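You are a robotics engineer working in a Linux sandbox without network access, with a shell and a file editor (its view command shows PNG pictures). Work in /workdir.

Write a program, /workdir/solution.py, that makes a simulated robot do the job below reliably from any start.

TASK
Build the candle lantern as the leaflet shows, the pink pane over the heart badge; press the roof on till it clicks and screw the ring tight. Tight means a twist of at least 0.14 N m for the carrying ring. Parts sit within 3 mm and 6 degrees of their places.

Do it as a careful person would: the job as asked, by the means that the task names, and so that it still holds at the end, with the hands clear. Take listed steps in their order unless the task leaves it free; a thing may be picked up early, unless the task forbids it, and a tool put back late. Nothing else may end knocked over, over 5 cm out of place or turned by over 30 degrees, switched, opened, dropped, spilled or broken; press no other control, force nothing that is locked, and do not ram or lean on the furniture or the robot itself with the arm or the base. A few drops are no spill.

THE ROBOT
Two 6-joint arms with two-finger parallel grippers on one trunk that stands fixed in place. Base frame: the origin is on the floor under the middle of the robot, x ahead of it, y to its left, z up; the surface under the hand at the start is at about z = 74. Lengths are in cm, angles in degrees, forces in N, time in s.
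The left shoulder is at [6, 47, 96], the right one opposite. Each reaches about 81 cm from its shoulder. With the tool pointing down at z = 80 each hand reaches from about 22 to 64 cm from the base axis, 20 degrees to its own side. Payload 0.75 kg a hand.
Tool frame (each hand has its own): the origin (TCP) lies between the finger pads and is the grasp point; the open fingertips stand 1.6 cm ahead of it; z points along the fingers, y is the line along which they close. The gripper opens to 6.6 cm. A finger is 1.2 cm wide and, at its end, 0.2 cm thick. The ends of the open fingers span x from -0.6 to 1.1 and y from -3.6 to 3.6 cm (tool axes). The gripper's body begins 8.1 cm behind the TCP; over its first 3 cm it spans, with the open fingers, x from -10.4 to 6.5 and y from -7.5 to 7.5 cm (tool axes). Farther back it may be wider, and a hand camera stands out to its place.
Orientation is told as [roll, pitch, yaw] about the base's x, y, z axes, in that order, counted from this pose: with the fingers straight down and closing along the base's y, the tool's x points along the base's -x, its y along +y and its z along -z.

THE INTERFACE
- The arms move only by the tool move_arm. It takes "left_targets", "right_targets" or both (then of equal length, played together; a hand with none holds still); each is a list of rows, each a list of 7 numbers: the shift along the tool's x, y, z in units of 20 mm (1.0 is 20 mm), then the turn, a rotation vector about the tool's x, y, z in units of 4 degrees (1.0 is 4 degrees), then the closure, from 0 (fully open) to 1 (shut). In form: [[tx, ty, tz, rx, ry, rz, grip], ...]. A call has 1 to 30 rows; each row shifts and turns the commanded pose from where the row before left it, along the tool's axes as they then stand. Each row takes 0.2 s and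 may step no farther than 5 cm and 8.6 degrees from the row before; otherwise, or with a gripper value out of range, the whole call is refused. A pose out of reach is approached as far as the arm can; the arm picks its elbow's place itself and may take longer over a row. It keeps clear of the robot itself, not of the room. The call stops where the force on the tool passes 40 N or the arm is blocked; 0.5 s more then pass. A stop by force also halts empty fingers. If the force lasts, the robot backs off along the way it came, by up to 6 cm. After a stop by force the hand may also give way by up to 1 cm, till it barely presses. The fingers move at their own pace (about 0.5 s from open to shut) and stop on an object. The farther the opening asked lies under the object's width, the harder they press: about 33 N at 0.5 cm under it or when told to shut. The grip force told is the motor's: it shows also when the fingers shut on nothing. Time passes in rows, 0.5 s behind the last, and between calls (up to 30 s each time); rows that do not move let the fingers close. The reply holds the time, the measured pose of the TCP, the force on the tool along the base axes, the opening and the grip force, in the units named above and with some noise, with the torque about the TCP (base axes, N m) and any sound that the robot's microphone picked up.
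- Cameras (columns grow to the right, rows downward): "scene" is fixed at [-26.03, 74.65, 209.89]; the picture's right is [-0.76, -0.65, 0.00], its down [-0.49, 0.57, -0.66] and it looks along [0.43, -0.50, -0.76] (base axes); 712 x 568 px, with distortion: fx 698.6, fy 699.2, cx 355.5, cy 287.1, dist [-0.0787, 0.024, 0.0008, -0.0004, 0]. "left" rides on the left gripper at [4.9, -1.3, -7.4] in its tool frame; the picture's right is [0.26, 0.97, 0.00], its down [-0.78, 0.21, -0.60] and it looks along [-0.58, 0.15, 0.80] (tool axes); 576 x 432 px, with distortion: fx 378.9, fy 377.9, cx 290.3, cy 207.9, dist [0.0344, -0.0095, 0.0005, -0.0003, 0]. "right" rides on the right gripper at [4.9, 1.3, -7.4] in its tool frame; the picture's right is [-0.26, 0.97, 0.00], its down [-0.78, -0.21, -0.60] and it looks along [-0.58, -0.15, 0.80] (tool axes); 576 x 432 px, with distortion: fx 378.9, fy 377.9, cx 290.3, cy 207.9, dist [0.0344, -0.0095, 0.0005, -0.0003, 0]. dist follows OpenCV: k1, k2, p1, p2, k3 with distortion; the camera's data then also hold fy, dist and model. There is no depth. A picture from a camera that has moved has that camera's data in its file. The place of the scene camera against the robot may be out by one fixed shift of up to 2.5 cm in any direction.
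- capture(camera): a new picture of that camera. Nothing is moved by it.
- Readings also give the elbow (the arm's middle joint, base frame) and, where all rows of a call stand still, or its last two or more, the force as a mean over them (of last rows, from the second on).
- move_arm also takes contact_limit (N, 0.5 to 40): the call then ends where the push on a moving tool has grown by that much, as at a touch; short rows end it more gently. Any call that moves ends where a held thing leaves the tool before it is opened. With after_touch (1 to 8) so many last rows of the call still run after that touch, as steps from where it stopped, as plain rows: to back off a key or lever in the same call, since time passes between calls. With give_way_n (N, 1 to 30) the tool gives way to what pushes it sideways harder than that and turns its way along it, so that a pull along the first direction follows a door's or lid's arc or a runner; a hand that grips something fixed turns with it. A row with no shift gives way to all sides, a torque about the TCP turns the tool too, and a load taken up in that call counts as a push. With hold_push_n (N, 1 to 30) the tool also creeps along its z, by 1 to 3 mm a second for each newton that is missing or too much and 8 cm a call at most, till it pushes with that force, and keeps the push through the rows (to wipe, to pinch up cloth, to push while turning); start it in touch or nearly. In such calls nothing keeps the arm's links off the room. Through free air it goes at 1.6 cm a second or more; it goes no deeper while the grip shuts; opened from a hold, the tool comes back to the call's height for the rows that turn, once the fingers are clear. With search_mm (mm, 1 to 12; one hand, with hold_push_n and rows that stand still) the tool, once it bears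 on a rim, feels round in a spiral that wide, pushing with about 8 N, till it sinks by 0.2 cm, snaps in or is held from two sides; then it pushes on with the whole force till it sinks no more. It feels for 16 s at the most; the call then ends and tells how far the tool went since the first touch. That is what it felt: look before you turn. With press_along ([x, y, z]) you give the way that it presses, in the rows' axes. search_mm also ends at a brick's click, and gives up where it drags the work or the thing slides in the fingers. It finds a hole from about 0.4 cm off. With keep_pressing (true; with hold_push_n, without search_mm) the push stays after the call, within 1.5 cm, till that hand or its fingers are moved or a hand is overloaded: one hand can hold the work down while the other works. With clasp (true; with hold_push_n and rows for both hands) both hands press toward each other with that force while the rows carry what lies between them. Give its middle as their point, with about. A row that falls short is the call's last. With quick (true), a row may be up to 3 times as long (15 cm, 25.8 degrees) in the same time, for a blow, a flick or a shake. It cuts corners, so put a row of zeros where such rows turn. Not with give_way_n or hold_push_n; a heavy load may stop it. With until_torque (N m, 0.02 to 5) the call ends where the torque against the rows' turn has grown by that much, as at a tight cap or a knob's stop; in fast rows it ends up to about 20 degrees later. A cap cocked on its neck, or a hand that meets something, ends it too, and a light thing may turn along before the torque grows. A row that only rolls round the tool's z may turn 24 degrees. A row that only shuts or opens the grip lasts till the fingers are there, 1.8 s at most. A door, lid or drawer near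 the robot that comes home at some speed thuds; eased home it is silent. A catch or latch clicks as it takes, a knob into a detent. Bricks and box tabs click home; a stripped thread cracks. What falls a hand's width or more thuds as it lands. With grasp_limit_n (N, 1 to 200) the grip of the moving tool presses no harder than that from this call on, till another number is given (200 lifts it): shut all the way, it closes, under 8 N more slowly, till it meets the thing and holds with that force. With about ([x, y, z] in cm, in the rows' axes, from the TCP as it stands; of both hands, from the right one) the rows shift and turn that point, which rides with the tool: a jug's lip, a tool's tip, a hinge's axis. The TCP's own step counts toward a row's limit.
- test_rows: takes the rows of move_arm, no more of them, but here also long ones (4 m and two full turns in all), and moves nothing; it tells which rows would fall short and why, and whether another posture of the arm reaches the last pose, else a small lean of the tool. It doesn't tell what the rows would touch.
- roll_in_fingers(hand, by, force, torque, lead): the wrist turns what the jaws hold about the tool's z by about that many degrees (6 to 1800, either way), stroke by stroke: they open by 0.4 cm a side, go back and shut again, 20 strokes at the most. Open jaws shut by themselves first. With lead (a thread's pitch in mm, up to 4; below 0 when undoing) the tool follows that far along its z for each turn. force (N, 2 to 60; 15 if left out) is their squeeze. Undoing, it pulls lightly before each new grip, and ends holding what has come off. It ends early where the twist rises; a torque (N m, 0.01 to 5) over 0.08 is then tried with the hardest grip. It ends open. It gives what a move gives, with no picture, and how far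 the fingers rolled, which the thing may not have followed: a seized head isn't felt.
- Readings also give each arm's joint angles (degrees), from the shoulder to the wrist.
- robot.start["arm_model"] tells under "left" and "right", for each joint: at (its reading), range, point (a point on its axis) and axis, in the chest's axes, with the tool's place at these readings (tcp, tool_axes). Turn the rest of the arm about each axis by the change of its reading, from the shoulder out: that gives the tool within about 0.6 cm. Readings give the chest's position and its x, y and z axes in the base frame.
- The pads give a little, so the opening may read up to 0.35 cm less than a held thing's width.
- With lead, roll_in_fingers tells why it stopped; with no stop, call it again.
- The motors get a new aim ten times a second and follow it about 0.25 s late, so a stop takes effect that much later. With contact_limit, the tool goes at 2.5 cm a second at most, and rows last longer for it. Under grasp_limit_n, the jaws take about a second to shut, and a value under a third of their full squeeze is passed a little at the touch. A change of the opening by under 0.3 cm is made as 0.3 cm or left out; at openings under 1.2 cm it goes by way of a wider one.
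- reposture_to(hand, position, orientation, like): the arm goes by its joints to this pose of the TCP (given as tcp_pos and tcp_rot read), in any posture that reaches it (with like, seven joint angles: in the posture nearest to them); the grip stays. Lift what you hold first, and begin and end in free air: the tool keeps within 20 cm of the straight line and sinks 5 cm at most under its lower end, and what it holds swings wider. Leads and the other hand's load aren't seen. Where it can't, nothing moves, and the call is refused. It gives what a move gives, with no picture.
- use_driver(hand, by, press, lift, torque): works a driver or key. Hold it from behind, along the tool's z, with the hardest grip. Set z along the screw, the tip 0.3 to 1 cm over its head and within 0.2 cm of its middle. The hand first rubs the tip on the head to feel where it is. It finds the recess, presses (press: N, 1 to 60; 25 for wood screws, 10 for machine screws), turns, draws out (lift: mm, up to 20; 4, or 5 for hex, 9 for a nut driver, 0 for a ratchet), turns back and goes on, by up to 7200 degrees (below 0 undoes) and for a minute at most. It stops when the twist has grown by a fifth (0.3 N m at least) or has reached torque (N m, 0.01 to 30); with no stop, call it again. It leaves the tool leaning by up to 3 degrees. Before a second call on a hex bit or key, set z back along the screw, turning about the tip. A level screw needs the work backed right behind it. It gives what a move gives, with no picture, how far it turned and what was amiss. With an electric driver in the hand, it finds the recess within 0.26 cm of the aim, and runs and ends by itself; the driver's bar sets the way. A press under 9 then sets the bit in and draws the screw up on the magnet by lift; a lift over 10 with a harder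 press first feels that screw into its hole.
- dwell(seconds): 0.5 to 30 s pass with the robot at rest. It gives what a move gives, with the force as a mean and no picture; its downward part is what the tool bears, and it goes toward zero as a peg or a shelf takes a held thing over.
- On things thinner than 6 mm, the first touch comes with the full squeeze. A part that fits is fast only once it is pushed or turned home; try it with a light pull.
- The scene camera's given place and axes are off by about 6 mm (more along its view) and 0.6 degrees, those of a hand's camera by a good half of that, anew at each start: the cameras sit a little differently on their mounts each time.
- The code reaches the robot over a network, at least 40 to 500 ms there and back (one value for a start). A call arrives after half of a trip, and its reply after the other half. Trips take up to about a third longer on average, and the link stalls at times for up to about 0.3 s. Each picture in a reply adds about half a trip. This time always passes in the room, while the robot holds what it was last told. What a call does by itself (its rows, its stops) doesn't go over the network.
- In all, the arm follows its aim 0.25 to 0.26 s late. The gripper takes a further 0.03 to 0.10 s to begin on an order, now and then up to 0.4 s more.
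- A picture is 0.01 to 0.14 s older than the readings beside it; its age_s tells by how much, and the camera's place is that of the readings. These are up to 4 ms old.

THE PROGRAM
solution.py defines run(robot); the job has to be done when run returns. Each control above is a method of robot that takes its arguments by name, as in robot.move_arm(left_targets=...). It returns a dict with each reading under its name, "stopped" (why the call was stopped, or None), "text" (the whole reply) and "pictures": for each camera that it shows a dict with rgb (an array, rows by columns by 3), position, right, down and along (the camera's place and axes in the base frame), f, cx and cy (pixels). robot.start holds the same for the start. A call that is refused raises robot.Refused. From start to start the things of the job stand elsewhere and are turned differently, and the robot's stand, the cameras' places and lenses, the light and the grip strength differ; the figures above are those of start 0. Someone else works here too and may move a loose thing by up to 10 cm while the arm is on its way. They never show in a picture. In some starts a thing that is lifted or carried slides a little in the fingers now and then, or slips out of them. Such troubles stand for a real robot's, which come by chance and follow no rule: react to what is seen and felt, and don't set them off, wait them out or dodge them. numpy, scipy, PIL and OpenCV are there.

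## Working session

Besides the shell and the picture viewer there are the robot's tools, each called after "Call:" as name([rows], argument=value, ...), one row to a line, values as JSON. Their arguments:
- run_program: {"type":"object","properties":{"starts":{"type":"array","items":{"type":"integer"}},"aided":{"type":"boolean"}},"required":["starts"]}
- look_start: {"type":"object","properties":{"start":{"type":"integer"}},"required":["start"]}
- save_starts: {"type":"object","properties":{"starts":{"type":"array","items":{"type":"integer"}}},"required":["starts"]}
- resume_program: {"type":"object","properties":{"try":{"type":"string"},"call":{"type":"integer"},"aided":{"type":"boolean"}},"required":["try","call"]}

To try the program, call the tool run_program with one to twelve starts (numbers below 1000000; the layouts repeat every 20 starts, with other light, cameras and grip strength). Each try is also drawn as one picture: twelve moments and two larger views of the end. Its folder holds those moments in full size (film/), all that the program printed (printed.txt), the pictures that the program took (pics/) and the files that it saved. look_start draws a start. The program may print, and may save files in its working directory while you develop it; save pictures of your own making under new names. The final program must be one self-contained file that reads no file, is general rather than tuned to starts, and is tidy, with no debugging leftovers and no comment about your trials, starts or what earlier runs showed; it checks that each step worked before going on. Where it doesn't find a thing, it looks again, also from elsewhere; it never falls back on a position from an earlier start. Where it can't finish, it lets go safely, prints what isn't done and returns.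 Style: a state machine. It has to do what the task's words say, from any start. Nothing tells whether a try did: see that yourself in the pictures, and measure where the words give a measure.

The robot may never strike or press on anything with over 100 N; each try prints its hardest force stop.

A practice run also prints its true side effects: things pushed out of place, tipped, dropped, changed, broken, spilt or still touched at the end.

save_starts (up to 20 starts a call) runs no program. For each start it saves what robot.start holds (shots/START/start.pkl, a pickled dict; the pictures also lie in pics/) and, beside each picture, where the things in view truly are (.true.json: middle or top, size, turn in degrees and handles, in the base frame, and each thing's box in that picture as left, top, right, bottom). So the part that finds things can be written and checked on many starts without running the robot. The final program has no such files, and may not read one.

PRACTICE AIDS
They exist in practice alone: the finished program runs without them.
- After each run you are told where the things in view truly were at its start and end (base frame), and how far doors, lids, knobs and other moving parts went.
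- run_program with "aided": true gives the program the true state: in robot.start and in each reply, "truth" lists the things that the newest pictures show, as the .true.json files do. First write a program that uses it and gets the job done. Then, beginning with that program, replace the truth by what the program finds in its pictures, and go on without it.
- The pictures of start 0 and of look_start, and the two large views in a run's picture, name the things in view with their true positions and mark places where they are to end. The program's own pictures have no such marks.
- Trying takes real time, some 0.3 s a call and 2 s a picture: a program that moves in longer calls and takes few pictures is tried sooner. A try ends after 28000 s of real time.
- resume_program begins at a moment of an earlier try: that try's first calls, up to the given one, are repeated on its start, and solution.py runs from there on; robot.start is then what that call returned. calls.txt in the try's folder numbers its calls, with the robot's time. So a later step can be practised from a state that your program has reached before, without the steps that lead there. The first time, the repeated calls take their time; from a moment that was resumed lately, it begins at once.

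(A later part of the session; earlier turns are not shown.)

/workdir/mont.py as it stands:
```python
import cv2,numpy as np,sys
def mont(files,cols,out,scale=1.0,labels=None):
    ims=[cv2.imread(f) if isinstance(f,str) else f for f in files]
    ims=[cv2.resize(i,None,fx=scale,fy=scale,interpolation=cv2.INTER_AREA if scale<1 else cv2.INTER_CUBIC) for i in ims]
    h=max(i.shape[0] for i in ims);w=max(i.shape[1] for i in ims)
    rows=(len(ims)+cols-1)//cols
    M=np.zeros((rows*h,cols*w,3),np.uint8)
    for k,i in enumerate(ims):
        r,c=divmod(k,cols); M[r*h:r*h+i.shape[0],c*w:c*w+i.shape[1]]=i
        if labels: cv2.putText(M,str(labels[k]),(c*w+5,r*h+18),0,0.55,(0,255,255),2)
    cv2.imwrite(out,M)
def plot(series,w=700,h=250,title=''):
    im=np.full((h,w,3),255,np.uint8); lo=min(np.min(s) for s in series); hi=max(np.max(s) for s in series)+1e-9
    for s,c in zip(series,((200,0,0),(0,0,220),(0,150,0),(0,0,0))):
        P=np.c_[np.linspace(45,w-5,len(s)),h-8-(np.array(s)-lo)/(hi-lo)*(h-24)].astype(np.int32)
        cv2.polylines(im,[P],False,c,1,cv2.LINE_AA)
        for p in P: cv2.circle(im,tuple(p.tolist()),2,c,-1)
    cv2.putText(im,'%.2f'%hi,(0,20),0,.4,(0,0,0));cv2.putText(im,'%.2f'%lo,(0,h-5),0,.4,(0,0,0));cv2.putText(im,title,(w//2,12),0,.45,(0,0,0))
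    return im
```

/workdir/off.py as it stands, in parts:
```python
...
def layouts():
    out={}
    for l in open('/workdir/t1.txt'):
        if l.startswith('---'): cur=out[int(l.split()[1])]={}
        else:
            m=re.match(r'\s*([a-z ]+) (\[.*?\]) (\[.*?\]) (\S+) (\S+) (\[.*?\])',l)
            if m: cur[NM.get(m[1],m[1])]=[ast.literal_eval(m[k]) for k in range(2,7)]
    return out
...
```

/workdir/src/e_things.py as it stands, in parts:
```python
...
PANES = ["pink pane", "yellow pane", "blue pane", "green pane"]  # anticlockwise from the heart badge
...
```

```bash
cd /workdir && cat src/h_hands.py
```

```text
# ----------------------------------------------------------------------------------------------
# Taking, carrying and fitting things
# ----------------------------------------------------------------------------------------------
RUNNING_TWIST, TIGHT_TWIST = 0.22, 0.42  # N m as read, which includes about 0.1 of friction in wrist and thread


class Grasp:
    """A pose of the tool in a thing's axes, the width that the fingers then hold, and how wide they open for it.

    The dip lowers the hand a little farther, for the fingertips to rest on what a flat thing lies on.
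    """

    def __init__(self, tool, width, opening, cost=0.0, dip=0.0):
        self.tool, self.width, self.opening, self.cost, self.dip = tool, width, opening, cost, dip


def strain(arm, tools):
    """How awkward the worst of some tool poses is for an arm; infinite out of its reach."""
    ease = min(arm.ease(arm.solve(tool)) for tool in tools)
    return max(30.0 - ease, 0.0) ** 2 / 20 if ease > 2.0 else np.inf


class Hands:
    APPROACH = 5.0

    def __init__(self, rig, eyes):
        self.rig, self.eyes, self.things = rig, eyes, rig.things

    def room(self, arm, thing, grasp, place, backs=(0.0, 2.0, APPROACH)):
        """The least room that the open hand has on its way to or from a grasp."""
        was, thing.place = thing.place, place
        room = min(self.rig.clearance(arm, arm.solve(place @ grasp.tool @ shift(z=-back)), grasp.opening, limit=0.8)
                   for back in backs)
        thing.place = was
        return room

    def choose(self, arm, thing, grasps, places, lift, room=0.25):
        """The easiest grasp that both takes the thing and leaves it at one of the places, and that place.

        The thing's axes are turned to those of its twin that the grasp is meant for.
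        """
        options = []
        for grasp in grasps:
            starts = [(start, grasp.cost + self.rig.vary(4.0) + 30 * abs((start @ grasp.tool)[2, 1])
                       + strain(arm, [start @ grasp.tool, start @ grasp.tool @ shift(z=-self.APPROACH)]))
                      for start in (thing.place @ twin for twin in thing.twins)]
            starts = [(cost, start) for start, cost in starts if np.isfinite(cost)]
            if starts:
                ends = [(strain(arm, [place @ grasp.tool, shift(z=lift) @ place @ grasp.tool]), place) for place in places]
                ends = [(cost, place) for cost, place in ends if np.isfinite(cost)]
                if ends:
                    options.append((min(cost for cost, _ in starts) + min(cost for cost, _ in ends), grasp, starts, ends))
        best = (np.inf, None, None, None)
        for bound, grasp, starts, ends in sorted(options, key=lambda option: option[0]):
            if bound >= best[0]:
                break
            picks = []
            for side in (starts, ends):
                picks += itertools.islice(((cost, place) for cost, place in sorted(side, key=lambda pair: pair[0])
                                           if self.room(arm, thing, grasp, place) > room), 1)
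                if not picks:
                    break
            if len(picks) == 2 and picks[0][0] + picks[1][0] < best[0]:
                best = (picks[0][0] + picks[1][0], grasp, picks[0][1], picks[1][1])
        if best[1]:
            thing.place = best[2]
            debug("chosen", thing.name, best[0], best[2] @ best[1].tool, best[3] @ best[1].tool, best[1].width)  # DBG
        return best[1], best[3]

    def take(self, arm, thing, grasp):
        """Closes the fingers on a thing, after a last look at it from close by."""
        rig = self.rig
        rig.set_fingers(arm, grasp.opening)
        rig.travel(arm, arm.solve(thing.place @ grasp.tool @ shift(z=-self.APPROACH)))
        picture, plumb = rig.look(arm), np.abs(thing.place[2, :3]) > 0.8
        slack = np.concatenate([np.where(plumb, 0.02, 0.2), np.where(plumb, 1.5, 0.5)])
        fit = refit(thing, [picture], self.things, thing.place, (14, 10, 6, 4), slack, thing.from_above, 0.55)
        snap("take", picture, [(thing, fit.place if fit else thing.place)])  # DBG
        debug("last look", thing.name, fit and (fit.support, fit.matched, offset(thing.place, fit.place) * [10, 10, 10, 57, 57, 57]))  # DBG
        if fit is None:
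            raise Setback(f"the {thing.name} is no longer where it was")
        goal = fit.place @ grasp.tool
        rig.glide(arm, goal @ shift(z=-2.0))
        if grasp.dip:
            rig.glide(arm, shift(z=0.35) @ goal, 0.7)
            rig.settle(arm, shift(z=0.35) @ goal, 0.08, tries=3)
            rig.glide(arm, shift(z=-grasp.dip) @ goal, 0.2, free=False)
        else:
            rig.glide(arm, goal, 0.7)
            rig.settle(arm, goal, 0.12, tries=3)
        rig.set_fingers(arm, 0.0)
        debug("closed", arm.opening, grasp.width, offset(goal, arm.tool) * [10, 10, 10, 57, 57, 57])  # DBG
        if not -0.45 < arm.opening - grasp.width < 0.3 or arm.opening < 0.1:
            self.let_go(arm, grasp.opening)
            raise Setback(f"the fingers missed the {thing.name}")
        held, across = inv(fit.place) @ arm.tool, grasp.tool[:3, 1]
        held = pose(swing(held[:3, 1], across) @ held[:3, :3],
                    held[:3, 3] - across * (across @ (held[:3, 3] - grasp.tool[:3, 3])))
        arm.load, arm.hold, arm.grasp, arm.origin = thing, inv(held), grasp, fit.place
        thing.place = arm.tool @ arm.hold

    def let_go(self, arm, opening):
        arm.load = None
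        self.rig.set_fingers(arm, opening)
        self.rig.glide(arm, arm.tool @ shift(z=-self.APPROACH))

    def lift(self, arm, height):
        self.rig.glide(arm, shift(z=height) @ arm.tool, 1.0)
        self.check_hold(arm)

    @staticmethod
    def holds(arm):
        return arm.opening > max(arm.grasp.width - 0.6, 0.1)

    def check_hold(self, arm):
        if not self.holds(arm):
            thing, arm.load = arm.load, None
            raise Setback(f"the {thing.name} has slipped out of the fingers")

    def set_down(self, arm, place):
        """Puts the held thing on a surface and leaves it there."""
        rig, goal = self.rig, place @ inv(arm.hold)
        rig.travel(arm, arm.solve(shift(z=2.5) @ goal))
        self.check_hold(arm)
        rig.glide(arm, shift(z=0.4) @ goal, 1.0)
        rig.glide(arm, shift(z=-0.2) @ goal, 0.25, free=False)
        self.let_go(arm, arm.grasp.opening)

    def watch(self, arm, base, point, distance, slack):
        """Corrects the held thing's pose in the fingers, with the other hand looking at a point of a base thing."""
        thing = arm.load
        pictures = self.eyes.two_views(self.rig.other(arm), point, (-38, 22), distance, base)
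        if thing.name not in PANES:
            pictures.append(self.rig.look(arm))
        self.check_hold(arm)
        step = self.eyes.gauge(thing, base, pictures, slack)
        if step is None:
            raise Setback(f"the {thing.name} is not seen in the fingers")
        thing.place = nudge(thing.place, step)
        arm.hold = inv(arm.tool) @ thing.place

    def sink(self, arm, seat, height):
        """Lowers the held thing to a height over its seat; returns the height that it gets to."""
        goal = shift(z=height) @ seat @ inv(arm.hold)
        self.rig.glide(arm, goal, 0.3, free=False, start=shift(z=arm.tool[2, 3] - goal[2, 3]) @ goal)
        return arm.load.place[2, 3] - seat[2, 3]

    def enter(self, arm, seat, mouth, depth):
        """Tries to get the held thing's foot a depth past the mouth of its seat, which is at a height over that."""
        rig, tip = self.rig, arm.hold[:3, 3]
        for _ in range(4):
            hover = shift(z=mouth + 0.25) @ seat @ inv(arm.hold)
            rig.glide(arm, hover, 0.7)
            rig.settle(arm, hover, 0.07, tip, 4)
            debug("hover", offset(shift(z=mouth) @ seat, arm.load.place)[:3] @ seat[:3, :3] * 10)  # DBG
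            reached = self.sink(arm, seat, mouth - depth)
            debug("sunk", offset(shift(z=mouth) @ seat, arm.load.place)[:3] @ seat[:3, :3] * 10)  # DBG
            self.check_hold(arm)
            if reached < mouth - 0.55 * depth:
                return True
        rig.glide(arm, shift(z=1.0) @ hover)
        return False

    def press_home(self, arm):
        """Presses the held thing down harder and harder till it clicks; tells if it did."""
        posture, pushed, self.rig.heard = arm.joints, 0.0, ""
        for force in (14.0, 21.0, 26.0, 30.0, 34.0, 37.0):
            stopped, pushed = self.rig.push(arm, posture, np.linspace(pushed, force, 6)), force
            debug("push", force, self.rig.reply["right_contact_force"], arm.tool[:3, 3] - arm.tool_at(posture)[:3, 3])  # DBG
            if stopped or self.rig.heard:
                break
        if not stopped:
            self.rig.push(arm, posture, np.linspace(pushed, 0.0, 4))
        return bool(self.rig.heard)

    def stroke(self, arm, ring, may_tighten):
        """Gives the ring in the fingers half a turn and lets it go; tells if it came to a stop.

        The hand bears down all the while, which keeps the lantern from tipping or turning along.
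        """
        rig, start, posture = self.rig, arm.tool, arm.joints
        sweep, stuck = min(180.0, JOINT_RANGE[5, 1] - 6.0 - posture[5]), False
        while not stuck and arm.joints[5] - posture[5] < sweep - 9.0:
            done = arm.joints[5] - posture[5]
            rig.push(arm, posture, (3.0, 6.0, 9.0), done + 3.0)
            stopped = arm.twist < RUNNING_TWIST and rig.push(
                arm, posture, 9.0, np.linspace(done + 6.0, sweep, int((sweep - done) / 6.0)), until_torque=0.12)
            debug("stroke", arm.joints[5] - posture[5], arm.twist, arm.opening, (arm.tool[:3, 3] - start[:3, 3]) * 10)  # DBG
            if stopped or arm.twist > RUNNING_TWIST:
                stuck = self.tighten(arm, TIGHT_TWIST if may_tighten else RUNNING_TWIST + 0.05)
        turned, before, after = yaw_of(arm.tool @ inv(start)), start[:2, 3], arm.tool[:2, 3]
        axis, spin = ring.place[:2, 3] + after - before, turn(Z, turned)[:2, :2]
        if abs(turned) > 120.0:
            axis = np.linalg.solve(np.eye(2) - spin, after - spin @ before)
        ring.place = upright(*axis, ring.place[2, 3], yaw_of(ring.place) + turned)
        rig.push(arm, arm.joints, (6.0, 3.0, 0.0))
        rig.set_fingers(arm, 5.4)
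        return stuck

    def tighten(self, arm, twist):
        """Turns on degree by degree; tells if the twist rose to the given one and did not stay that of a free thread."""
        posture, twists = arm.joints, []
        self.rig.push(arm, posture, (9.0, 13.0, 16.0))
        while len(twists) < (14 if max(twists, default=0.0) > RUNNING_TWIST else 5):
            self.rig.push(arm, posture, 16.0, len(twists) + 1.0)
            twists.append(arm.twist)
            debug("tighten", arm.twist, arm.joints[5] - posture[5], arm.opening)  # DBG
            if arm.twist > twist:
                return True
        return np.mean(twists[-5:]) > 0.3
```

```bash
cd /workdir && cat src/i_job.py
```

```text
# ----------------------------------------------------------------------------------------------
# The job
# ----------------------------------------------------------------------------------------------
ORDER = ["candle", *PANES, "roof", "ring"]
PANE_SEAT, SEATS = 1.6, {"candle": 1.6, "roof": 11.05}  # heights in the frame


def pane_slot(index):
    return turn(Z, 90 * index) @ shift(0, -GROOVE, PANE_SEAT)


def pane_grasps():
    return [Grasp(shift(z=PANE_HEIGHT - 1.2) @ hand_down(0, lean), 0.3, 2.0, abs(lean) / 5)
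            for lean in (-30, -20, -10, 0, 10, 20, 30, 38, 45)]


def post_grasps():
    middle = (POST_IN + POST_OUT) / 2
    return [Grasp(turn(Z, 90 * side) @ shift(-middle, end * middle, 6.0) @ hand_down(0, lean), POST_OUT - POST_IN, 3.0)
            for side in range(4) for end in (1, -1) for lean in (25, 35, 45, 58)]


def candle_grasps():
    return [Grasp(shift(z=CANDLE_HEIGHT - 0.7) @ hand_down(0), 2 * CANDLE_RADIUS, 5.6)]


def raising_candle_grasps():
    return [Grasp(shift(z=3.4) @ hand_down(0, lean) @ shift(z=-0.3), 2 * CANDLE_RADIUS, 5.8, abs(abs(lean) - 45) / 3)
            for lean in (-55, -50, -45, -40, 40, 45, 50, 55)]


def moving_candle_grasps():
    return [Grasp(shift(z=CANDLE_HEIGHT / 2) @ hand_down(0, lean) @ shift(z=-0.4), 2 * CANDLE_RADIUS, opening,
                  abs(abs(lean) - 90) / 3 - opening) for lean in (-110, -90, -70, 70, 90, 110) for opening in (5.8, 4.8)]


def roof_grasps():
    return [Grasp(shift(z=4.3) @ hand_down(yaw, lean) @ shift(z=-0.8), 3.0, 5.0, abs(lean) / 3)
            for yaw in (0, 45) for lean in (0, 12, 24)]


def ring_grasps():
    return [Grasp(shift(z=LOOP_MIDDLE + 0.2) @ hand_down(90) @ shift(x=-0.08), 3.4, 5.4)]


def screwing_grasp():
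    """The fingers flat on both faces of the loop, with their tips in its hole."""
    return Grasp(shift(z=3.6) @ hand_down(0), 0.4, 5.4)


def tip_grasp(tool, depth, width, opening, cost):
    """A grasp with a point at a depth behind the middle of the fingertips."""
    return Grasp(tool @ shift(-0.34, 0.0, depth - 1.6), width, opening, cost - 20 * depth, 0.15)


def raising_ring_grasps():
    return [tip_grasp(shift(z=LOOP_MIDDLE) @ hand_down(90, lean) @ shift(x=np.sign(-lean) * -0.1), depth,
                      3.55, 5.2, 0.0)
            for lean in (-72, -66, -60, -54, 54, 60, 66, 72) for depth in (0.25, 0.35, 0.45, 0.6)]


def moving_ring_grasps():
    """Grasps square to the loop: across the collar, across the loop, or with one finger inside the loop."""
    flat, grasps = shift(z=LOOP_MIDDLE) @ turn(X, -90), []
    for lean, yaw in itertools.product((0, -12, 12, -25, 25), (90, 270)):
        hand, cost = hand_down(yaw, lean), abs(lean) / 5
        grasps += [tip_grasp(shift(z=0.45) @ turn(Z, roll) @ turn(X, -90) @ hand, 0.55, 2.04, 3.4, cost + abs(roll) / 10)
                   for roll in (0, -15, 15, -30, 30)]
        grasps += [tip_grasp(flat @ turn(Z, turned) @ hand, 0.4, 3.55, 5.2, cost + abs(turned) / 10)
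                   for turned in (0, -25, 25, -45, 45)]
        grasps += [tip_grasp(flat @ turn(Z, turned) @ shift(x=1.6 * side) @ hand, 0.35, 0.6, 1.8, cost + 15)
                   for turned in (0, -40, 40) for side in (1, -1)]
    return grasps


class Job:
    """The steps of the job as the states of a machine; each returns the next."""

    def __init__(self, robot):
        self.things = make_things()
        self.rig = Rig(robot, self.things)
        self.eyes = Eyes(self.rig)
        self.hands = Hands(self.rig, self.eyes)
        self.frame, self.left, self.right = self.things["frame"], self.rig.left, self.rig.right
        self.site = None  # where the frame was last brought

    # -- What comes next

    @property
    def part(self):
        return next((self.things[name] for name in ORDER if self.things[name].holder is None), None)

    def survey(self):
        self.eyes.survey()
        return self.pick_step

    def check_frame(self):
        self.eyes.confirm_frame()
        return self.pick_step

    def pick_step(self):
        part = self.part
        if part is None:
            return self.finish
        if self.stretch(self.frame.place) > 57.0 and (self.site is None or gap(self.site, self.frame.place)[0] > 2.5):
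            return self.bring_frame
        if part not in (self.left.load, self.right.load):
            return self.fetch_part
        return self.fit_pane if part.name in PANES else getattr(self, "fit_" + part.name)

    def recover(self):
        """Gets the hands clear after a setback."""
        for arm in self.rig.arms:
            if arm.load and not self.hands.holds(arm):
                arm.load = None
            if not arm.load and arm.opening < 2.0:
                self.rig.set_fingers(arm, 2.0)
            self.rig.park(arm)
        return self.survey if self.eyes.table_edge is None else self.check_frame

    def finish(self):
        """Puts back what a hand still holds, takes both hands away and tells what is not done."""
        for arm in self.rig.arms:
            try:
                if arm.load and self.hands.holds(arm):
                    self.hands.set_down(arm, arm.origin)
                arm.load = None
                self.rig.park(arm)
                self.rig.set_fingers(arm, FULL_OPENING)
            except Setback as setback:
                print(f"The {arm.side} hand is not clear: {setback}.")
        missing = [name for name in ORDER if self.things[name].holder is None]
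        print(f"Not done: the {', the '.join(missing)}." if missing else "The lantern is built.")
        return None

    # -- Bringing the frame within reach of both hands

    def stretch(self, place):
        """How far from its shoulder a wrist has to go at the most for a frame at this place."""
        lean = np.radians(25)
        wrists = [[apply(place @ pane_slot(index), (way * HAND * np.sin(lean), 0, 19.5 + HAND * np.cos(lean)))
                   for way in (1, -1)] for index in range(4)]
        return max(np.linalg.norm(wrists - self.left.shoulder, axis=2).min(1).max(),
                   norm(apply(place, (21.5 + HAND) * Z) - self.right.shoulder))

    def frame_room(self, place):
        """How far a frame at this place is from other things and from the table's edge."""
        room = apply(place, box((-5, 5), (-5, 5), (0,)))[:, 0].min() - self.eyes.table_edge + 1.0
        for thing in others_than(self.frame, self.things):
            room = separation((self.frame.body, place), (thing.body, thing.place), room)
        return room

    def plan_move(self):
        """The arm, grasp and course that take the frame to the best place that it can be slid to."""
        start, yaw = self.frame.place, yaw_of(self.frame.place)
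        sites = [upright(x, y, TABLE, yaw + turned) for x in np.arange(28, 48, 1.5) for y in np.arange(-16, 10, 1.5)
                 for turned in range(-45, 46, 15)]
        costs = [max(self.stretch(site), 55.0) + 0.02 * sum(gap(start, site)) for site in sites]
        least = min(self.frame_room(start) - 0.2, 0.8)
        for index in np.argsort(costs):
            site = sites[index]
            if costs[index] > self.stretch(start):
                break
            if self.frame_room(site) < 1.5:
                continue
            for bend in (0, -4, 4, -8, 8):
                middle = shift(y=bend) @ blend(start, site, 0.5)
                course = [blend(a, b, share) for a, b in ((start, middle), (middle, site))
                          for share in np.linspace(0, 1, int(gap(a, b)[0]) + 3)[1:]]
                if all(self.frame_room(place) > least for place in course):
                    for arm in [arm for arm in self.rig.arms[::-1] if not arm.load]:
                        grasp, _ = self.hands.choose(arm, self.frame, [
                            grasp for grasp in post_grasps() if self.can_lead(arm, grasp, course)], [site], 0.0)
                        if grasp:
                            return arm, grasp, course
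                    break
        return None

    def can_lead(self, arm, grasp, course):
        return (np.isfinite(strain(arm, [place @ grasp.tool for place in course]))
                and all(self.hands.room(arm, self.frame, grasp, place, (0.0,)) > 0.3 for place in course[::2]))

    def bring_frame(self):
        plan, self.site = self.plan_move(), self.frame.place
        if plan is None:
            return self.pick_step
        arm, grasp, course = plan
        debug("move", arm.side, self.frame.place, course[-1], self.stretch(course[-1]))  # DBG
        self.site = course[-1]
        self.hands.take(arm, self.frame, grasp)
        try:
            self.rig.follow(arm, [arm.solve(place @ inv(arm.hold)) for place in course], free=False)
        finally:
            self.hands.let_go(arm, grasp.opening)
        return self.check_frame

    # -- Standing lying parts up

    def free_spots(self, arm, thing):
        """The handiest few free places on the table or on the roof's board."""
        board, spots = self.things["roof board"], []
        for x, y in itertools.product(np.arange(self.eyes.table_edge + 5.0, 56.0, 2.0), np.arange(-50.0, 0.0, 2.0)):
            spot, others = np.array([x, y, TABLE]), others_than(thing, self.things)
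            if board.place is not None and (np.abs(apply(inv(board.place), spot)[:2]) < (5.0, 7.8)).all():
                spot, others = spot + BOARD * Z, [other for other in others if other is not board]
                pegs = apply(board.place, [(3.4, -6.2, 0), (-3.4, 6.2, 0)])
                if np.linalg.norm((pegs - spot)[:, :2], axis=1).min() < 4.0:
                    continue
            room = min(other.body.distance(apply(inv(other.place), spot + [0.5 * Z, 3 * Z]), 12.0) for other in others)
            if room > 4.5 and y > self.things["next table"].place[1, 3] + 6.0:
                spots.append((abs(norm((spot - arm.shoulder)[:2]) - 40.0) / 2 - room, spot))
        chosen = []
        for _, spot in sorted(spots, key=lambda pair: pair[0]):
            if len(chosen) < 3 and all(norm(spot - other) > 7.0 for other in chosen):
                chosen.append(spot)
        return [shift(*spot) @ turn(Z, yaw) for spot in chosen for yaw in range(0, 360, 30)]

    def raise_part(self, thing, raising, moving, standing, lying):
        """Stands a lying thing up or, where the hand cannot get at it for that, lays it where it can."""
        arm, hands, found = self.right, self.hands, thing.place
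        spots = self.free_spots(arm, thing)
        stands = [spot @ stance for spot in spots for stance in standing]
        grasp, place = hands.choose(arm, thing, raising, stands, 3.0, 0.03)
        if grasp is None:
            beds = []
            for spot in spots:
                thing.place = spot @ lying
                if len(beds) < 10 and hands.choose(arm, thing, raising[1::4], stands, 3.0, 0.03)[0]:
                    beds.append(spot @ lying)
            thing.place = found
            grasp, place = hands.choose(arm, thing, moving, beds, 3.0, 0.03)
        if grasp is None:
            raise Setback(f"the {thing.name} lies where the hand cannot take it")
        hands.take(arm, thing, grasp)
        hands.lift(arm, 5.0)
        hands.set_down(arm, place)

    # -- The parts

    def seats(self, part):
        """The places at which a part sits right in the frame."""
        if part.name == "ring":
            return [self.things["roof"].place @ upright(0, 0, KNOB_TOP, yaw) for yaw in range(0, 360, 15)]
        seat = pane_slot(PANES.index(part.name)) if part.name in PANES else shift(z=SEATS[part.name])
        return [self.frame.place @ seat @ twin for twin in part.twins[::6 if part.name == "candle" else 1]]

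    def fetch_part(self):
        part, rig = self.part, self.rig
        arm = self.left if part.name in PANES else self.right
        rig.park(rig.other(arm))
        for each in rig.arms:
            rig.set_fingers(each, FULL_OPENING)
        self.eyes.locate(arm, part)
        if part.name == "candle" and abs(part.place[2, 2]) < 0.9:
            self.eyes.find_wick(arm, part)
            self.raise_part(part, raising_candle_grasps(), moving_candle_grasps(), [np.eye(4)],
                            shift(z=CANDLE_RADIUS) @ turn(Y, 90) @ shift(z=-CANDLE_HEIGHT / 2))
            return self.fetch_part
        if part.name == "ring" and part.place[2, 2] < 0.9:
            self.raise_part(part, raising_ring_grasps(), moving_ring_grasps(),
                            [shift(z=abs(tilt) / 55) @ turn(X, tilt) for tilt in (0, -10, 10)],
                            shift(z=0.74) @ turn(X, 102) @ shift(z=-2.3))
            return self.fetch_part
        if part.name == "candle":
            part.place = upright(*part.middle[:2], part.middle[2] - CANDLE_HEIGHT / 2)
        grasps = {"candle": candle_grasps, "roof": roof_grasps, "ring": ring_grasps}.get(part.name, pane_grasps)()
        grasp, _ = self.hands.choose(arm, part, grasps, self.seats(part), self.mouth(part) + 1.0)
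        if grasp is None:
            raise Setback(f"the {part.name} is out of reach")
        self.hands.take(arm, part, grasp)
        self.hands.lift(arm, 3.5)
        return self.pick_step

    @staticmethod
    def mouth(part):
        """How high over its seat a part is clear of the lantern."""
        return {"candle": POST_TOP - SEATS["candle"], "roof": 1.5, "ring": 0.8}.get(part.name, POST_TOP - PANE_SEAT)

    def hover(self, arm, roll=None):
        """Brings the held part over the most convenient of its seats, or the one nearest a roll of the tool."""
        height = self.mouth(arm.load) + 1.2

        def cost(seat):
            tool = seat @ inv(arm.hold)
            return strain(arm, [tool, shift(z=height) @ tool]) if roll is None else abs(arm.solve(tool)[5] - roll)

        seat = min(self.seats(arm.load), key=cost)
        self.rig.travel(arm, arm.solve(shift(z=height) @ seat @ inv(arm.hold)))
        self.hands.check_hold(arm)
        return seat

    def insert(self, arm, seat, mouth, depth, watch):
        """Gets the held part past the mouth of its seat, measuring it anew whenever it fails to."""
        for _ in range(3):
            if self.hands.enter(arm, seat, mouth, depth):
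                return
            watch()
        raise Setback(f"the {arm.load.name} does not go into its place")

    def leave(self, arm, seat):
        part = arm.load
        self.hands.let_go(arm, arm.grasp.opening)
        self.rig.park(arm)
        part.place = seat
        return self.check_part

    def check_part(self):
        part = self.part
        debug("SITS", part.name, self.eyes.sits(part, self.things["roof"] if part.name == "ring" else self.frame))  # DBG
        part.fit_to(self.frame, part.place)
        self.rig.setbacks = 0
        return self.pick_step

    def fit_candle(self):
        arm, hands = self.right, self.hands
        seat, slack = self.hover(arm), (0.4, 0.4, 0.5, 3.0, 3.0, 1.0)
        hands.watch(arm, self.frame, apply(seat, 8.0 * Z), 28, slack)
        self.rig.glide(arm, shift(z=self.mouth(arm.load)) @ seat @ inv(arm.hold))
        self.rig.glide(arm, shift(z=2.2) @ seat @ inv(arm.hold), 1.0)
        self.insert(arm, seat, 1.0, 1.1, lambda: hands.watch(arm, self.frame, apply(seat, 3.0 * Z), 28, slack))
        reached = hands.sink(arm, seat, -0.5)
        debug("seated", reached)  # DBG
        return self.leave(arm, seat)

    def fit_pane(self):
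        arm, hands = self.left, self.hands
        seat = self.hover(arm)
        watch = functools.partial(hands.watch, arm, self.frame, apply(seat, 9.0 * Z), 28, (0.4, 0.2, 0.4, 1.0, 4.0, 1.0))
        watch()
        self.insert(arm, seat, self.mouth(arm.load), 0.8, watch)
        self.rig.glide(arm, shift(z=1.0) @ seat @ inv(arm.hold), 0.8, free=False)
        reached = hands.sink(arm, seat, -0.4)
        debug("seated", reached)  # DBG
        return self.leave(arm, seat)

    def fit_roof(self):
        arm, hands = self.right, self.hands
        seat = self.hover(arm)
        watch = functools.partial(hands.watch, arm, self.frame, apply(seat, -Z), 28, (0.4, 0.4, 0.4, 4.0, 4.0, 4.0))
        watch()
        self.insert(arm, seat, 0.75, 0.8, watch)
        if not hands.press_home(arm):
            hands.lift(arm, 2.5)
            raise Setback("the roof does not click")
        return self.leave(arm, seat)

    def fit_ring(self):
        arm, hands, ring = self.right, self.hands, self.part
        seat = self.hover(arm, -130.0)
        watch = functools.partial(hands.watch, arm, self.things["roof"], seat[:3, 3], 22, (0.4, 0.3, 0.4, 5.0, 5.0, 5.0))
        watch()
        self.insert(arm, seat, 0.8, 0.65, watch)
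        self.rig.park(self.left)
        arm.load, ring.place = None, seat
        hands.stroke(arm, ring, False)
        return self.screw_ring

    def screw_ring(self):
        arm, rig, ring, grasp = self.right, self.rig, self.part, screwing_grasp()
        for _ in range(14):
            goal = min((ring.place @ twin @ grasp.tool for twin in ring.twins),
                       key=lambda tool: abs(arm.solve(tool)[5] + 75.0))
            rig.follow(arm, arm.sweep(arm.joints, arm.solve(goal)))
            rig.settle(arm, goal, 0.12, tries=2)
            rig.set_fingers(arm, 0.0)
            debug("regrasp", arm.joints[5], arm.opening)  # DBG
            if not 0.08 < arm.opening < 0.8:
                self.hands.let_go(arm, grasp.opening)
                raise Setback("the fingers missed the ring")
            if self.hands.stroke(arm, ring, True):
                break
        else:
            raise Setback("the ring does not get tight")
        self.hands.let_go(arm, grasp.opening)
        rig.park(arm)
        self.eyes.calibration.unpin(upright(*ring.place[:2, 3], TABLE, yaw_of(self.frame.place)), 1.0)
        self.eyes.circle_frame(self.left, ((0, 15), (50, 15)))
        ring.place = self.things["roof"].place @ upright(0, 0, KNOB_TOP, yaw_of(ring.place) - yaw_of(self.things["roof"].place))
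        return self.check_part


def run(robot):
    job = Job(robot)
    state = job.survey
    state = resume(job, state)  # DBG
    while state:
        checkpoint(job, state)  # DBG
        try:
            state = state()
        except Setback as setback:
            print(f"Setback: {setback}.")
            debug("SETBACK", setback)  # DBG
            job.rig.setbacks += 1
            state = job.recover if job.rig.setbacks < 6 else job.finish
```

```bash
cd /workdir && cat off.py sub.py lg.sh ringlog.py
```

```text
import glob,pickle,time,re,ast,sys
from mont import mont
for f in sorted(glob.glob('/workdir/src/[a-z]_*.py')): exec(compile(open(f).read(),f,'exec'))
exec(open('/workdir/dev_main.py').read().split('run_job')[0])
def debug(*a): pass
NM={'lantern frame':'frame','lantern roof':'roof','carrying ring':'ring','cream lantern candle':'candle','lantern leaflet':'leaflet'}
def layouts():
    out={}
    for l in open('/workdir/t1.txt'):
        if l.startswith('---'): cur=out[int(l.split()[1])]={}
        else:
            m=re.match(r'\s*([a-z ]+) (\[.*?\]) (\[.*?\]) (\S+) (\S+) (\[.*?\])',l)
            if m: cur[NM.get(m[1],m[1])]=[ast.literal_eval(m[k]) for k in range(2,7)]
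    return out
def job_for(s):
    class R: start=pickle.load(open(f'/workdir/shots/{s}/start.pkl','rb'))
    job=Job(R)
    for a in job.rig.arms: a.joints=job.rig.rest(a,0.)
    for n,(c,size,yaw,tilt,ft) in layouts()[s].items():
        if n in job.things:
            t=job.things[n]; T=turn(Z,yaw)@turn(X,tilt); t.place=shift(*(c-apply(T,t.body.middle)))@T
            if n=='leaflet': t.place=upright(*c[:2],74,yaw)@shift(y=-9.65)
    return job
def load_snap(f):
    d,items,places=pickle.load(open(f,'rb')); p=Picture.__new__(Picture); p.__dict__.update(d); p.maps={}
    th=make_things()
    for n,T in places.items(): th[n].place=T
    return p,th,dict(items)
def load_state(f):
    S=pickle.load(open(f,'rb'))
    class R: start=S['start']
    job=Job(R); restore(job,S); return job
def load_pic(f):
    import json
    d=json.load(open(f[:-4]+'.json')); d['rgb']=cv2.imread(f)[...,::-1].copy(); return d
import dv
draw,crop=dv.draw,dv.crop
def pics(run):
    "call number -> picture file"
    fs=[f for f in sorted(glob.glob('/workdir/runs/%s/pics/*.png'%run),key=lambda f:int(f.split('/')[-1].split('_')[0])) if '/000_' not in f]
    cs=[int(l.split()[0]) for l in open('/workdir/runs/%s/calls.txt'%run) if 'capture' in l and l[0].isdigit()]
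    return dict(zip(cs[-len(fs):],fs))
def state_at(run,call):
    fs=[(int(f.split('_')[-1][:-4]),f) for f in glob.glob('/workdir/runs/%s/state_*.pkl'%run)]
    return load_state(max(x for x in fs if x[0]<=call)[1])
def picture_at(job,run,call):
    f=pics(run)[call]; a=job.left if 'left' in f else job.right
    for n,name,k,r in pickle.load(open('/workdir/runs/%s/log.pkl'%run,'rb')):
        if n<call:
            for e in job.rig.arms: e.read(r)
    return job.rig.develop(a,load_pic(f))
def up(p,s=1,g=.8):
    im=cv2.resize(p.raw[::-1,::-1,::-1],None,fx=s,fy=s,interpolation=cv2.INTER_AREA if s<1 else cv2.INTER_CUBIC); return np.clip((im/255.)**g*260,0,255).astype(np.uint8)
def ov(p,items,c,r=70,s=3):
    im=cv2.resize(p.raw[...,::-1],None,fx=s,fy=s,interpolation=cv2.INTER_CUBIC); im=np.clip((im/255.)**.75*265,0,255).astype(np.uint8)
    for th,T in items:
        if T is None: continue
        P,O,_=outline(th.shape,apply(inv(T),p.eye),3/380)
        for u in p.project(apply(T,P)):
            if np.abs(u).max()<3000: cv2.circle(im,tuple(np.round((u+.5)*s-.5).astype(int).tolist()),1,(0,0,255) if th.name=='ring' else (255,255,0),-1)
    u=np.clip(p.project(c),r,np.array([576,432])-r).astype(int)
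    return im[(u[1]-r)*s:(u[1]+r)*s,(u[0]-r)*s:(u[0]+r)*s][::-1,::-1]
def ov2(p,items,c,r=70,s=3,dots=True):
    im=cv2.resize(p.raw[...,::-1],None,fx=s,fy=s,interpolation=cv2.INTER_CUBIC); im=np.clip((im/255.)**.65*265,0,255).astype(np.uint8)
    for k,(th,T) in enumerate(items):
        if T is None or not dots: continue
        P,O,_=outline(th.shape,apply(inv(T),p.eye),3/380)
        for u in p.project(apply(T,P)):
            if np.abs(u).max()<3000: cv2.circle(im,tuple(np.round((u+.5)*s-.5).astype(int).tolist()),1,((0,0,255),(255,255,0))[k%2],-1)
    u=np.clip(p.project(c),r,np.array([576,432])-r).astype(int)
    return im[(u[1]-r)*s:(u[1]+r)*s,(u[0]-r)*s:(u[0]+r)*s][::-1,::-1]
def sub(f,a,b,c=1):
    import glob
    f=glob.glob('/workdir/src/%s_*.py'%f)[0]
    s=open(f).read(); assert a in s,(f,a); open(f,'w').write(s.replace(a,b,c))
def cut(f,a,b,new):
    "replace from a up to (not including) b"
    import glob
    f=glob.glob('/workdir/src/%s_*.py'%f)[0]
    s=open(f).read(); i=s.index(a); j=s.index(b,i+1) if b else len(s); open(f,'w').write(s[:i]+new+s[j:])
#!/bin/bash
# lg.sh run [from-call] [to-call]
grep -v "^ \|^Trace\|^$" runs/$1/dbg.txt | awk -v a=${2:-0} -v b=${3:-99999} '($1+0>=a && $1+0<=b) || $1 ~ /^</' | cut -c1-${W:-170}
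import sys,re
for d in sys.argv[1:]:
    print('==',d); out=[];cur=None
    for l in open('runs/%s/dbg.txt'%d):
        w=l.split()
        if 'inspect ring' in l:
            m=re.search(r'<(.*?)>',l); cur=[w[0]+' '+(' '.join(m[1].split()[2:]) if m else 'none')]; out.append(cur); ch=None
        elif cur is not None:
            if 'chosen ring' in l: ch=l
            if 'last look' in l and 'ring' in l:
                g=re.findall(r'<(.*?)>',ch); cur.append('g%s z%s %s>%s'%(ch.split()[-1],g[0].split()[2],g[0].split()[-1],g[1].split()[-1]))
            if ' closed ' in l: cur.append('c%s dz%s'%(w[3],w[7]))
            if 'SETBACK' in l: cur.append(w[0]+('LEFT' if 'left the tool' in l else ' '.join(w[3:8])))
            if 'STATE fit_ring' in l or 'STATE screw' in l: cur.append(w[-1])
    for c in out[:int(__import__('os').environ.get('N',9))]: print('  ',' | '.join(c))
    print('   n=',len(out))
```

```bash
cd /workdir && cp -r src old/src_ctx5 && python - <<'E'
from off import *
L=layouts()
for s in range(20):
    l=L[s]; print(s,'frame',l['frame'][0][:2],'ring',l['ring'][0],l['ring'][2:4],'board',l.get('roof board',[0,0,0])[0],l.get('roof board',[0,0,0])[2],'pane tilt',[l[p][3] for p in PANES if p in l])
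print(L[0].keys())
E
ls runs | tail -14; ls runs/022_start29 | head -80 | tr '\n' ' '
```

```text
0 frame [36.9, 5.3] ring [41.0, -12.3, 75.9] [157.0, 102] board [38.1, -17.2, 75.0] -71.0 pane tilt [0, 0, 0, 0]
1 frame [48.7, -4.4] ring [35.2, -32.5, 75.0] [-126.0, 92] board [44.6, -24.1, 75.0] -102.0 pane tilt [0, 0, 0, 0]
2 frame [31.9, -0.7] ring [29.2, -28.5, 75.9] [-82.0, 102] board [38.6, -30.7, 75.0] -73.0 pane tilt [0, 0, 0, 0]
3 frame [50.2, 7.9] ring [46.4, -8.7, 75.3] [174.0, 122] board [39.3, -16.9, 75.0] -101.0 pane tilt [0, 0, 0, 0]
4 frame [46.5, 1.0] ring [32.3, -34.0, 75.0] [-114.0, 90] board [39.8, -23.1, 75.0] -84.0 pane tilt [0, 0, 0, 0]
5 frame [54.6, -2.2] ring [35.6, -30.0, 75.6] [-163.0, 75] board [45.1, -24.0, 75.0] -105.0 pane tilt [0, 0, 0, 0]
6 frame [45.8, -1.4] ring [42.5, -15.1, 75.9] [31.0, 102] board [43.7, -19.5, 75.0] -89.0 pane tilt [0, 0, 0, 0]
7 frame [48.1, -3.7] ring [31.5, -20.7, 75.3] [-96.0, 122] board [43.8, -24.3, 75.0] -95.0 pane tilt [0, 0, 0, 0]
8 frame [38.9, -0.8] ring [20.0, -24.9, 75.0] [-173.0, 88] board [32.1, -23.4, 75.0] -79.0 pane tilt [0, 0, 0, 0]
9 frame [51.6, -2.8] ring [42.4, -36.8, 75.4] [48.0, 121] board [48.7, -26.7, 75.0] -82.0 pane tilt [0, 0, 0, 0]
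10 frame [54.6, -10.5] ring [41.3, -36.6, 76.0] [-173.0, 97] board [47.3, -33.2, 75.0] -110.0 pane tilt [0, 0, 0, 0]
11 frame [43.6, 3.3] ring [44.9, -25.0, 75.7] [-20.0, 110] board [43.8, -16.1, 75.0] -110.0 pane tilt [0, 0, 0, 0]
12 frame [34.0, 0.6] ring [44.1, -38.4, 75.1] [49.0, 113] board [37.0, -29.1, 75.0] -77.0 pane tilt [0, 0, 0, 0]
13 frame [47.7, 2.7] ring [53.3, -9.2, 75.3] [-28.0, 83] board [43.6, -19.9, 75.0] -82.0 pane tilt [0, 0, 0, 0]
14 frame [45.4, 2.6] ring [52.1, -18.5, 74.7] [-124.0, 102] board [38.1, -22.2, 75.0] -96.0 pane tilt [0, 0, 0, 0]
15 frame [46.7, -0.4] ring [27.3, -18.8, 75.3] [-12.0, 83] board [37.5, -27.1, 75.0] -80.0 pane tilt [0, 0, 0, 0]
16 frame [45.4, 2.9] ring [31.7, -31.7, 74.7] [53.0, 102] board [42.4, -24.7, 75.0] -111.0 pane tilt [0, 0, 0, 0]
17 frame [38.5, 0.9] ring [46.9, -13.8, 75.3] [122.0, 122] board [41.3, -21.9, 75.0] -107.0 pane tilt [0, 0, 0, 0]
18 frame [42.9, -11.3] ring [54.1, -32.2, 74.7] [-14.0, 102] board [40.7, -32.0, 75.0] -88.0 pane tilt [0, 0, 0, 0]
19 frame [40.9, -2.3] ring [24.3, -16.4, 74.7] [161.0, 102] board [35.7, -27.5, 75.0] -89.0 pane tilt [0, 0, 0, 0]
dict_keys(['frame', 'candle', 'pink pane', 'yellow pane', 'blue pane', 'green pane', 'roof', 'ring', 'roof board', 'pane board'])
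020_start0
021_start0
022_start21
022_start22
022_start23
022_start24
022_start25
022_start27
022_start28
022_start29
022_start30
022_start31
022_start32
022_start38
calls.txt dbg.txt film film.png log.pkl pics printed.txt s042a_take.jpg s042a_take.pkl s083a_take.jpg s083a_take.pkl s111a_wick.jpg s111a_wick.pkl s114a_wick.jpg s114a_wick.pkl s118a_take.jpg s118a_take.pkl s135a_wick.jpg s135a_wick.pkl s138a_take.jpg s138a_take.pkl s157a_take.jpg s157a_take.pkl s169a_gauge.jpg s169a_gauge.pkl s169b_gauge.jpg s169b_gauge.pkl s169c_gauge.jpg s169c_gauge.pkl s191a_take.jpg s191a_take.pkl s210a_gauge.jpg s210a_gauge.pkl s210b_gauge.jpg s210b_gauge.pkl s230a_take.jpg s230a_take.pkl s243a_gauge.jpg s243a_gauge.pkl s243b_gauge.jpg s243b_gauge.pkl s261a_take.jpg s261a_take.pkl s275a_gauge.jpg s275a_gauge.pkl s275b_gauge.jpg s275b_gauge.pkl s291a_take.jpg s291a_take.pkl s303a_gauge.jpg s303a_gauge.pkl s303b_gauge.jpg s303b_gauge.pkl s325a_gauge.jpg s325a_gauge.pkl s325b_gauge.jpg s325b_gauge.pkl s345a_take.jpg s345a_take.pkl s357a_gauge.jpg s357a_gauge.pkl s357b_gauge.jpg s357b_gauge.pkl s357c_gauge.jpg s357c_gauge.pkl s386a_take.jpg s386a_take.pkl s406a_take.jpg s406a_take.pkl s427a_take.jpg s427a_take.pkl s441a_gauge.jpg s441a_gauge.pkl s441b_gauge.jpg s441b_gauge.pkl s441c_gauge.jpg s441c_gauge.pkl s523a_gauge.jpg s523a_gauge.pkl s523b_gauge.jpg 
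```

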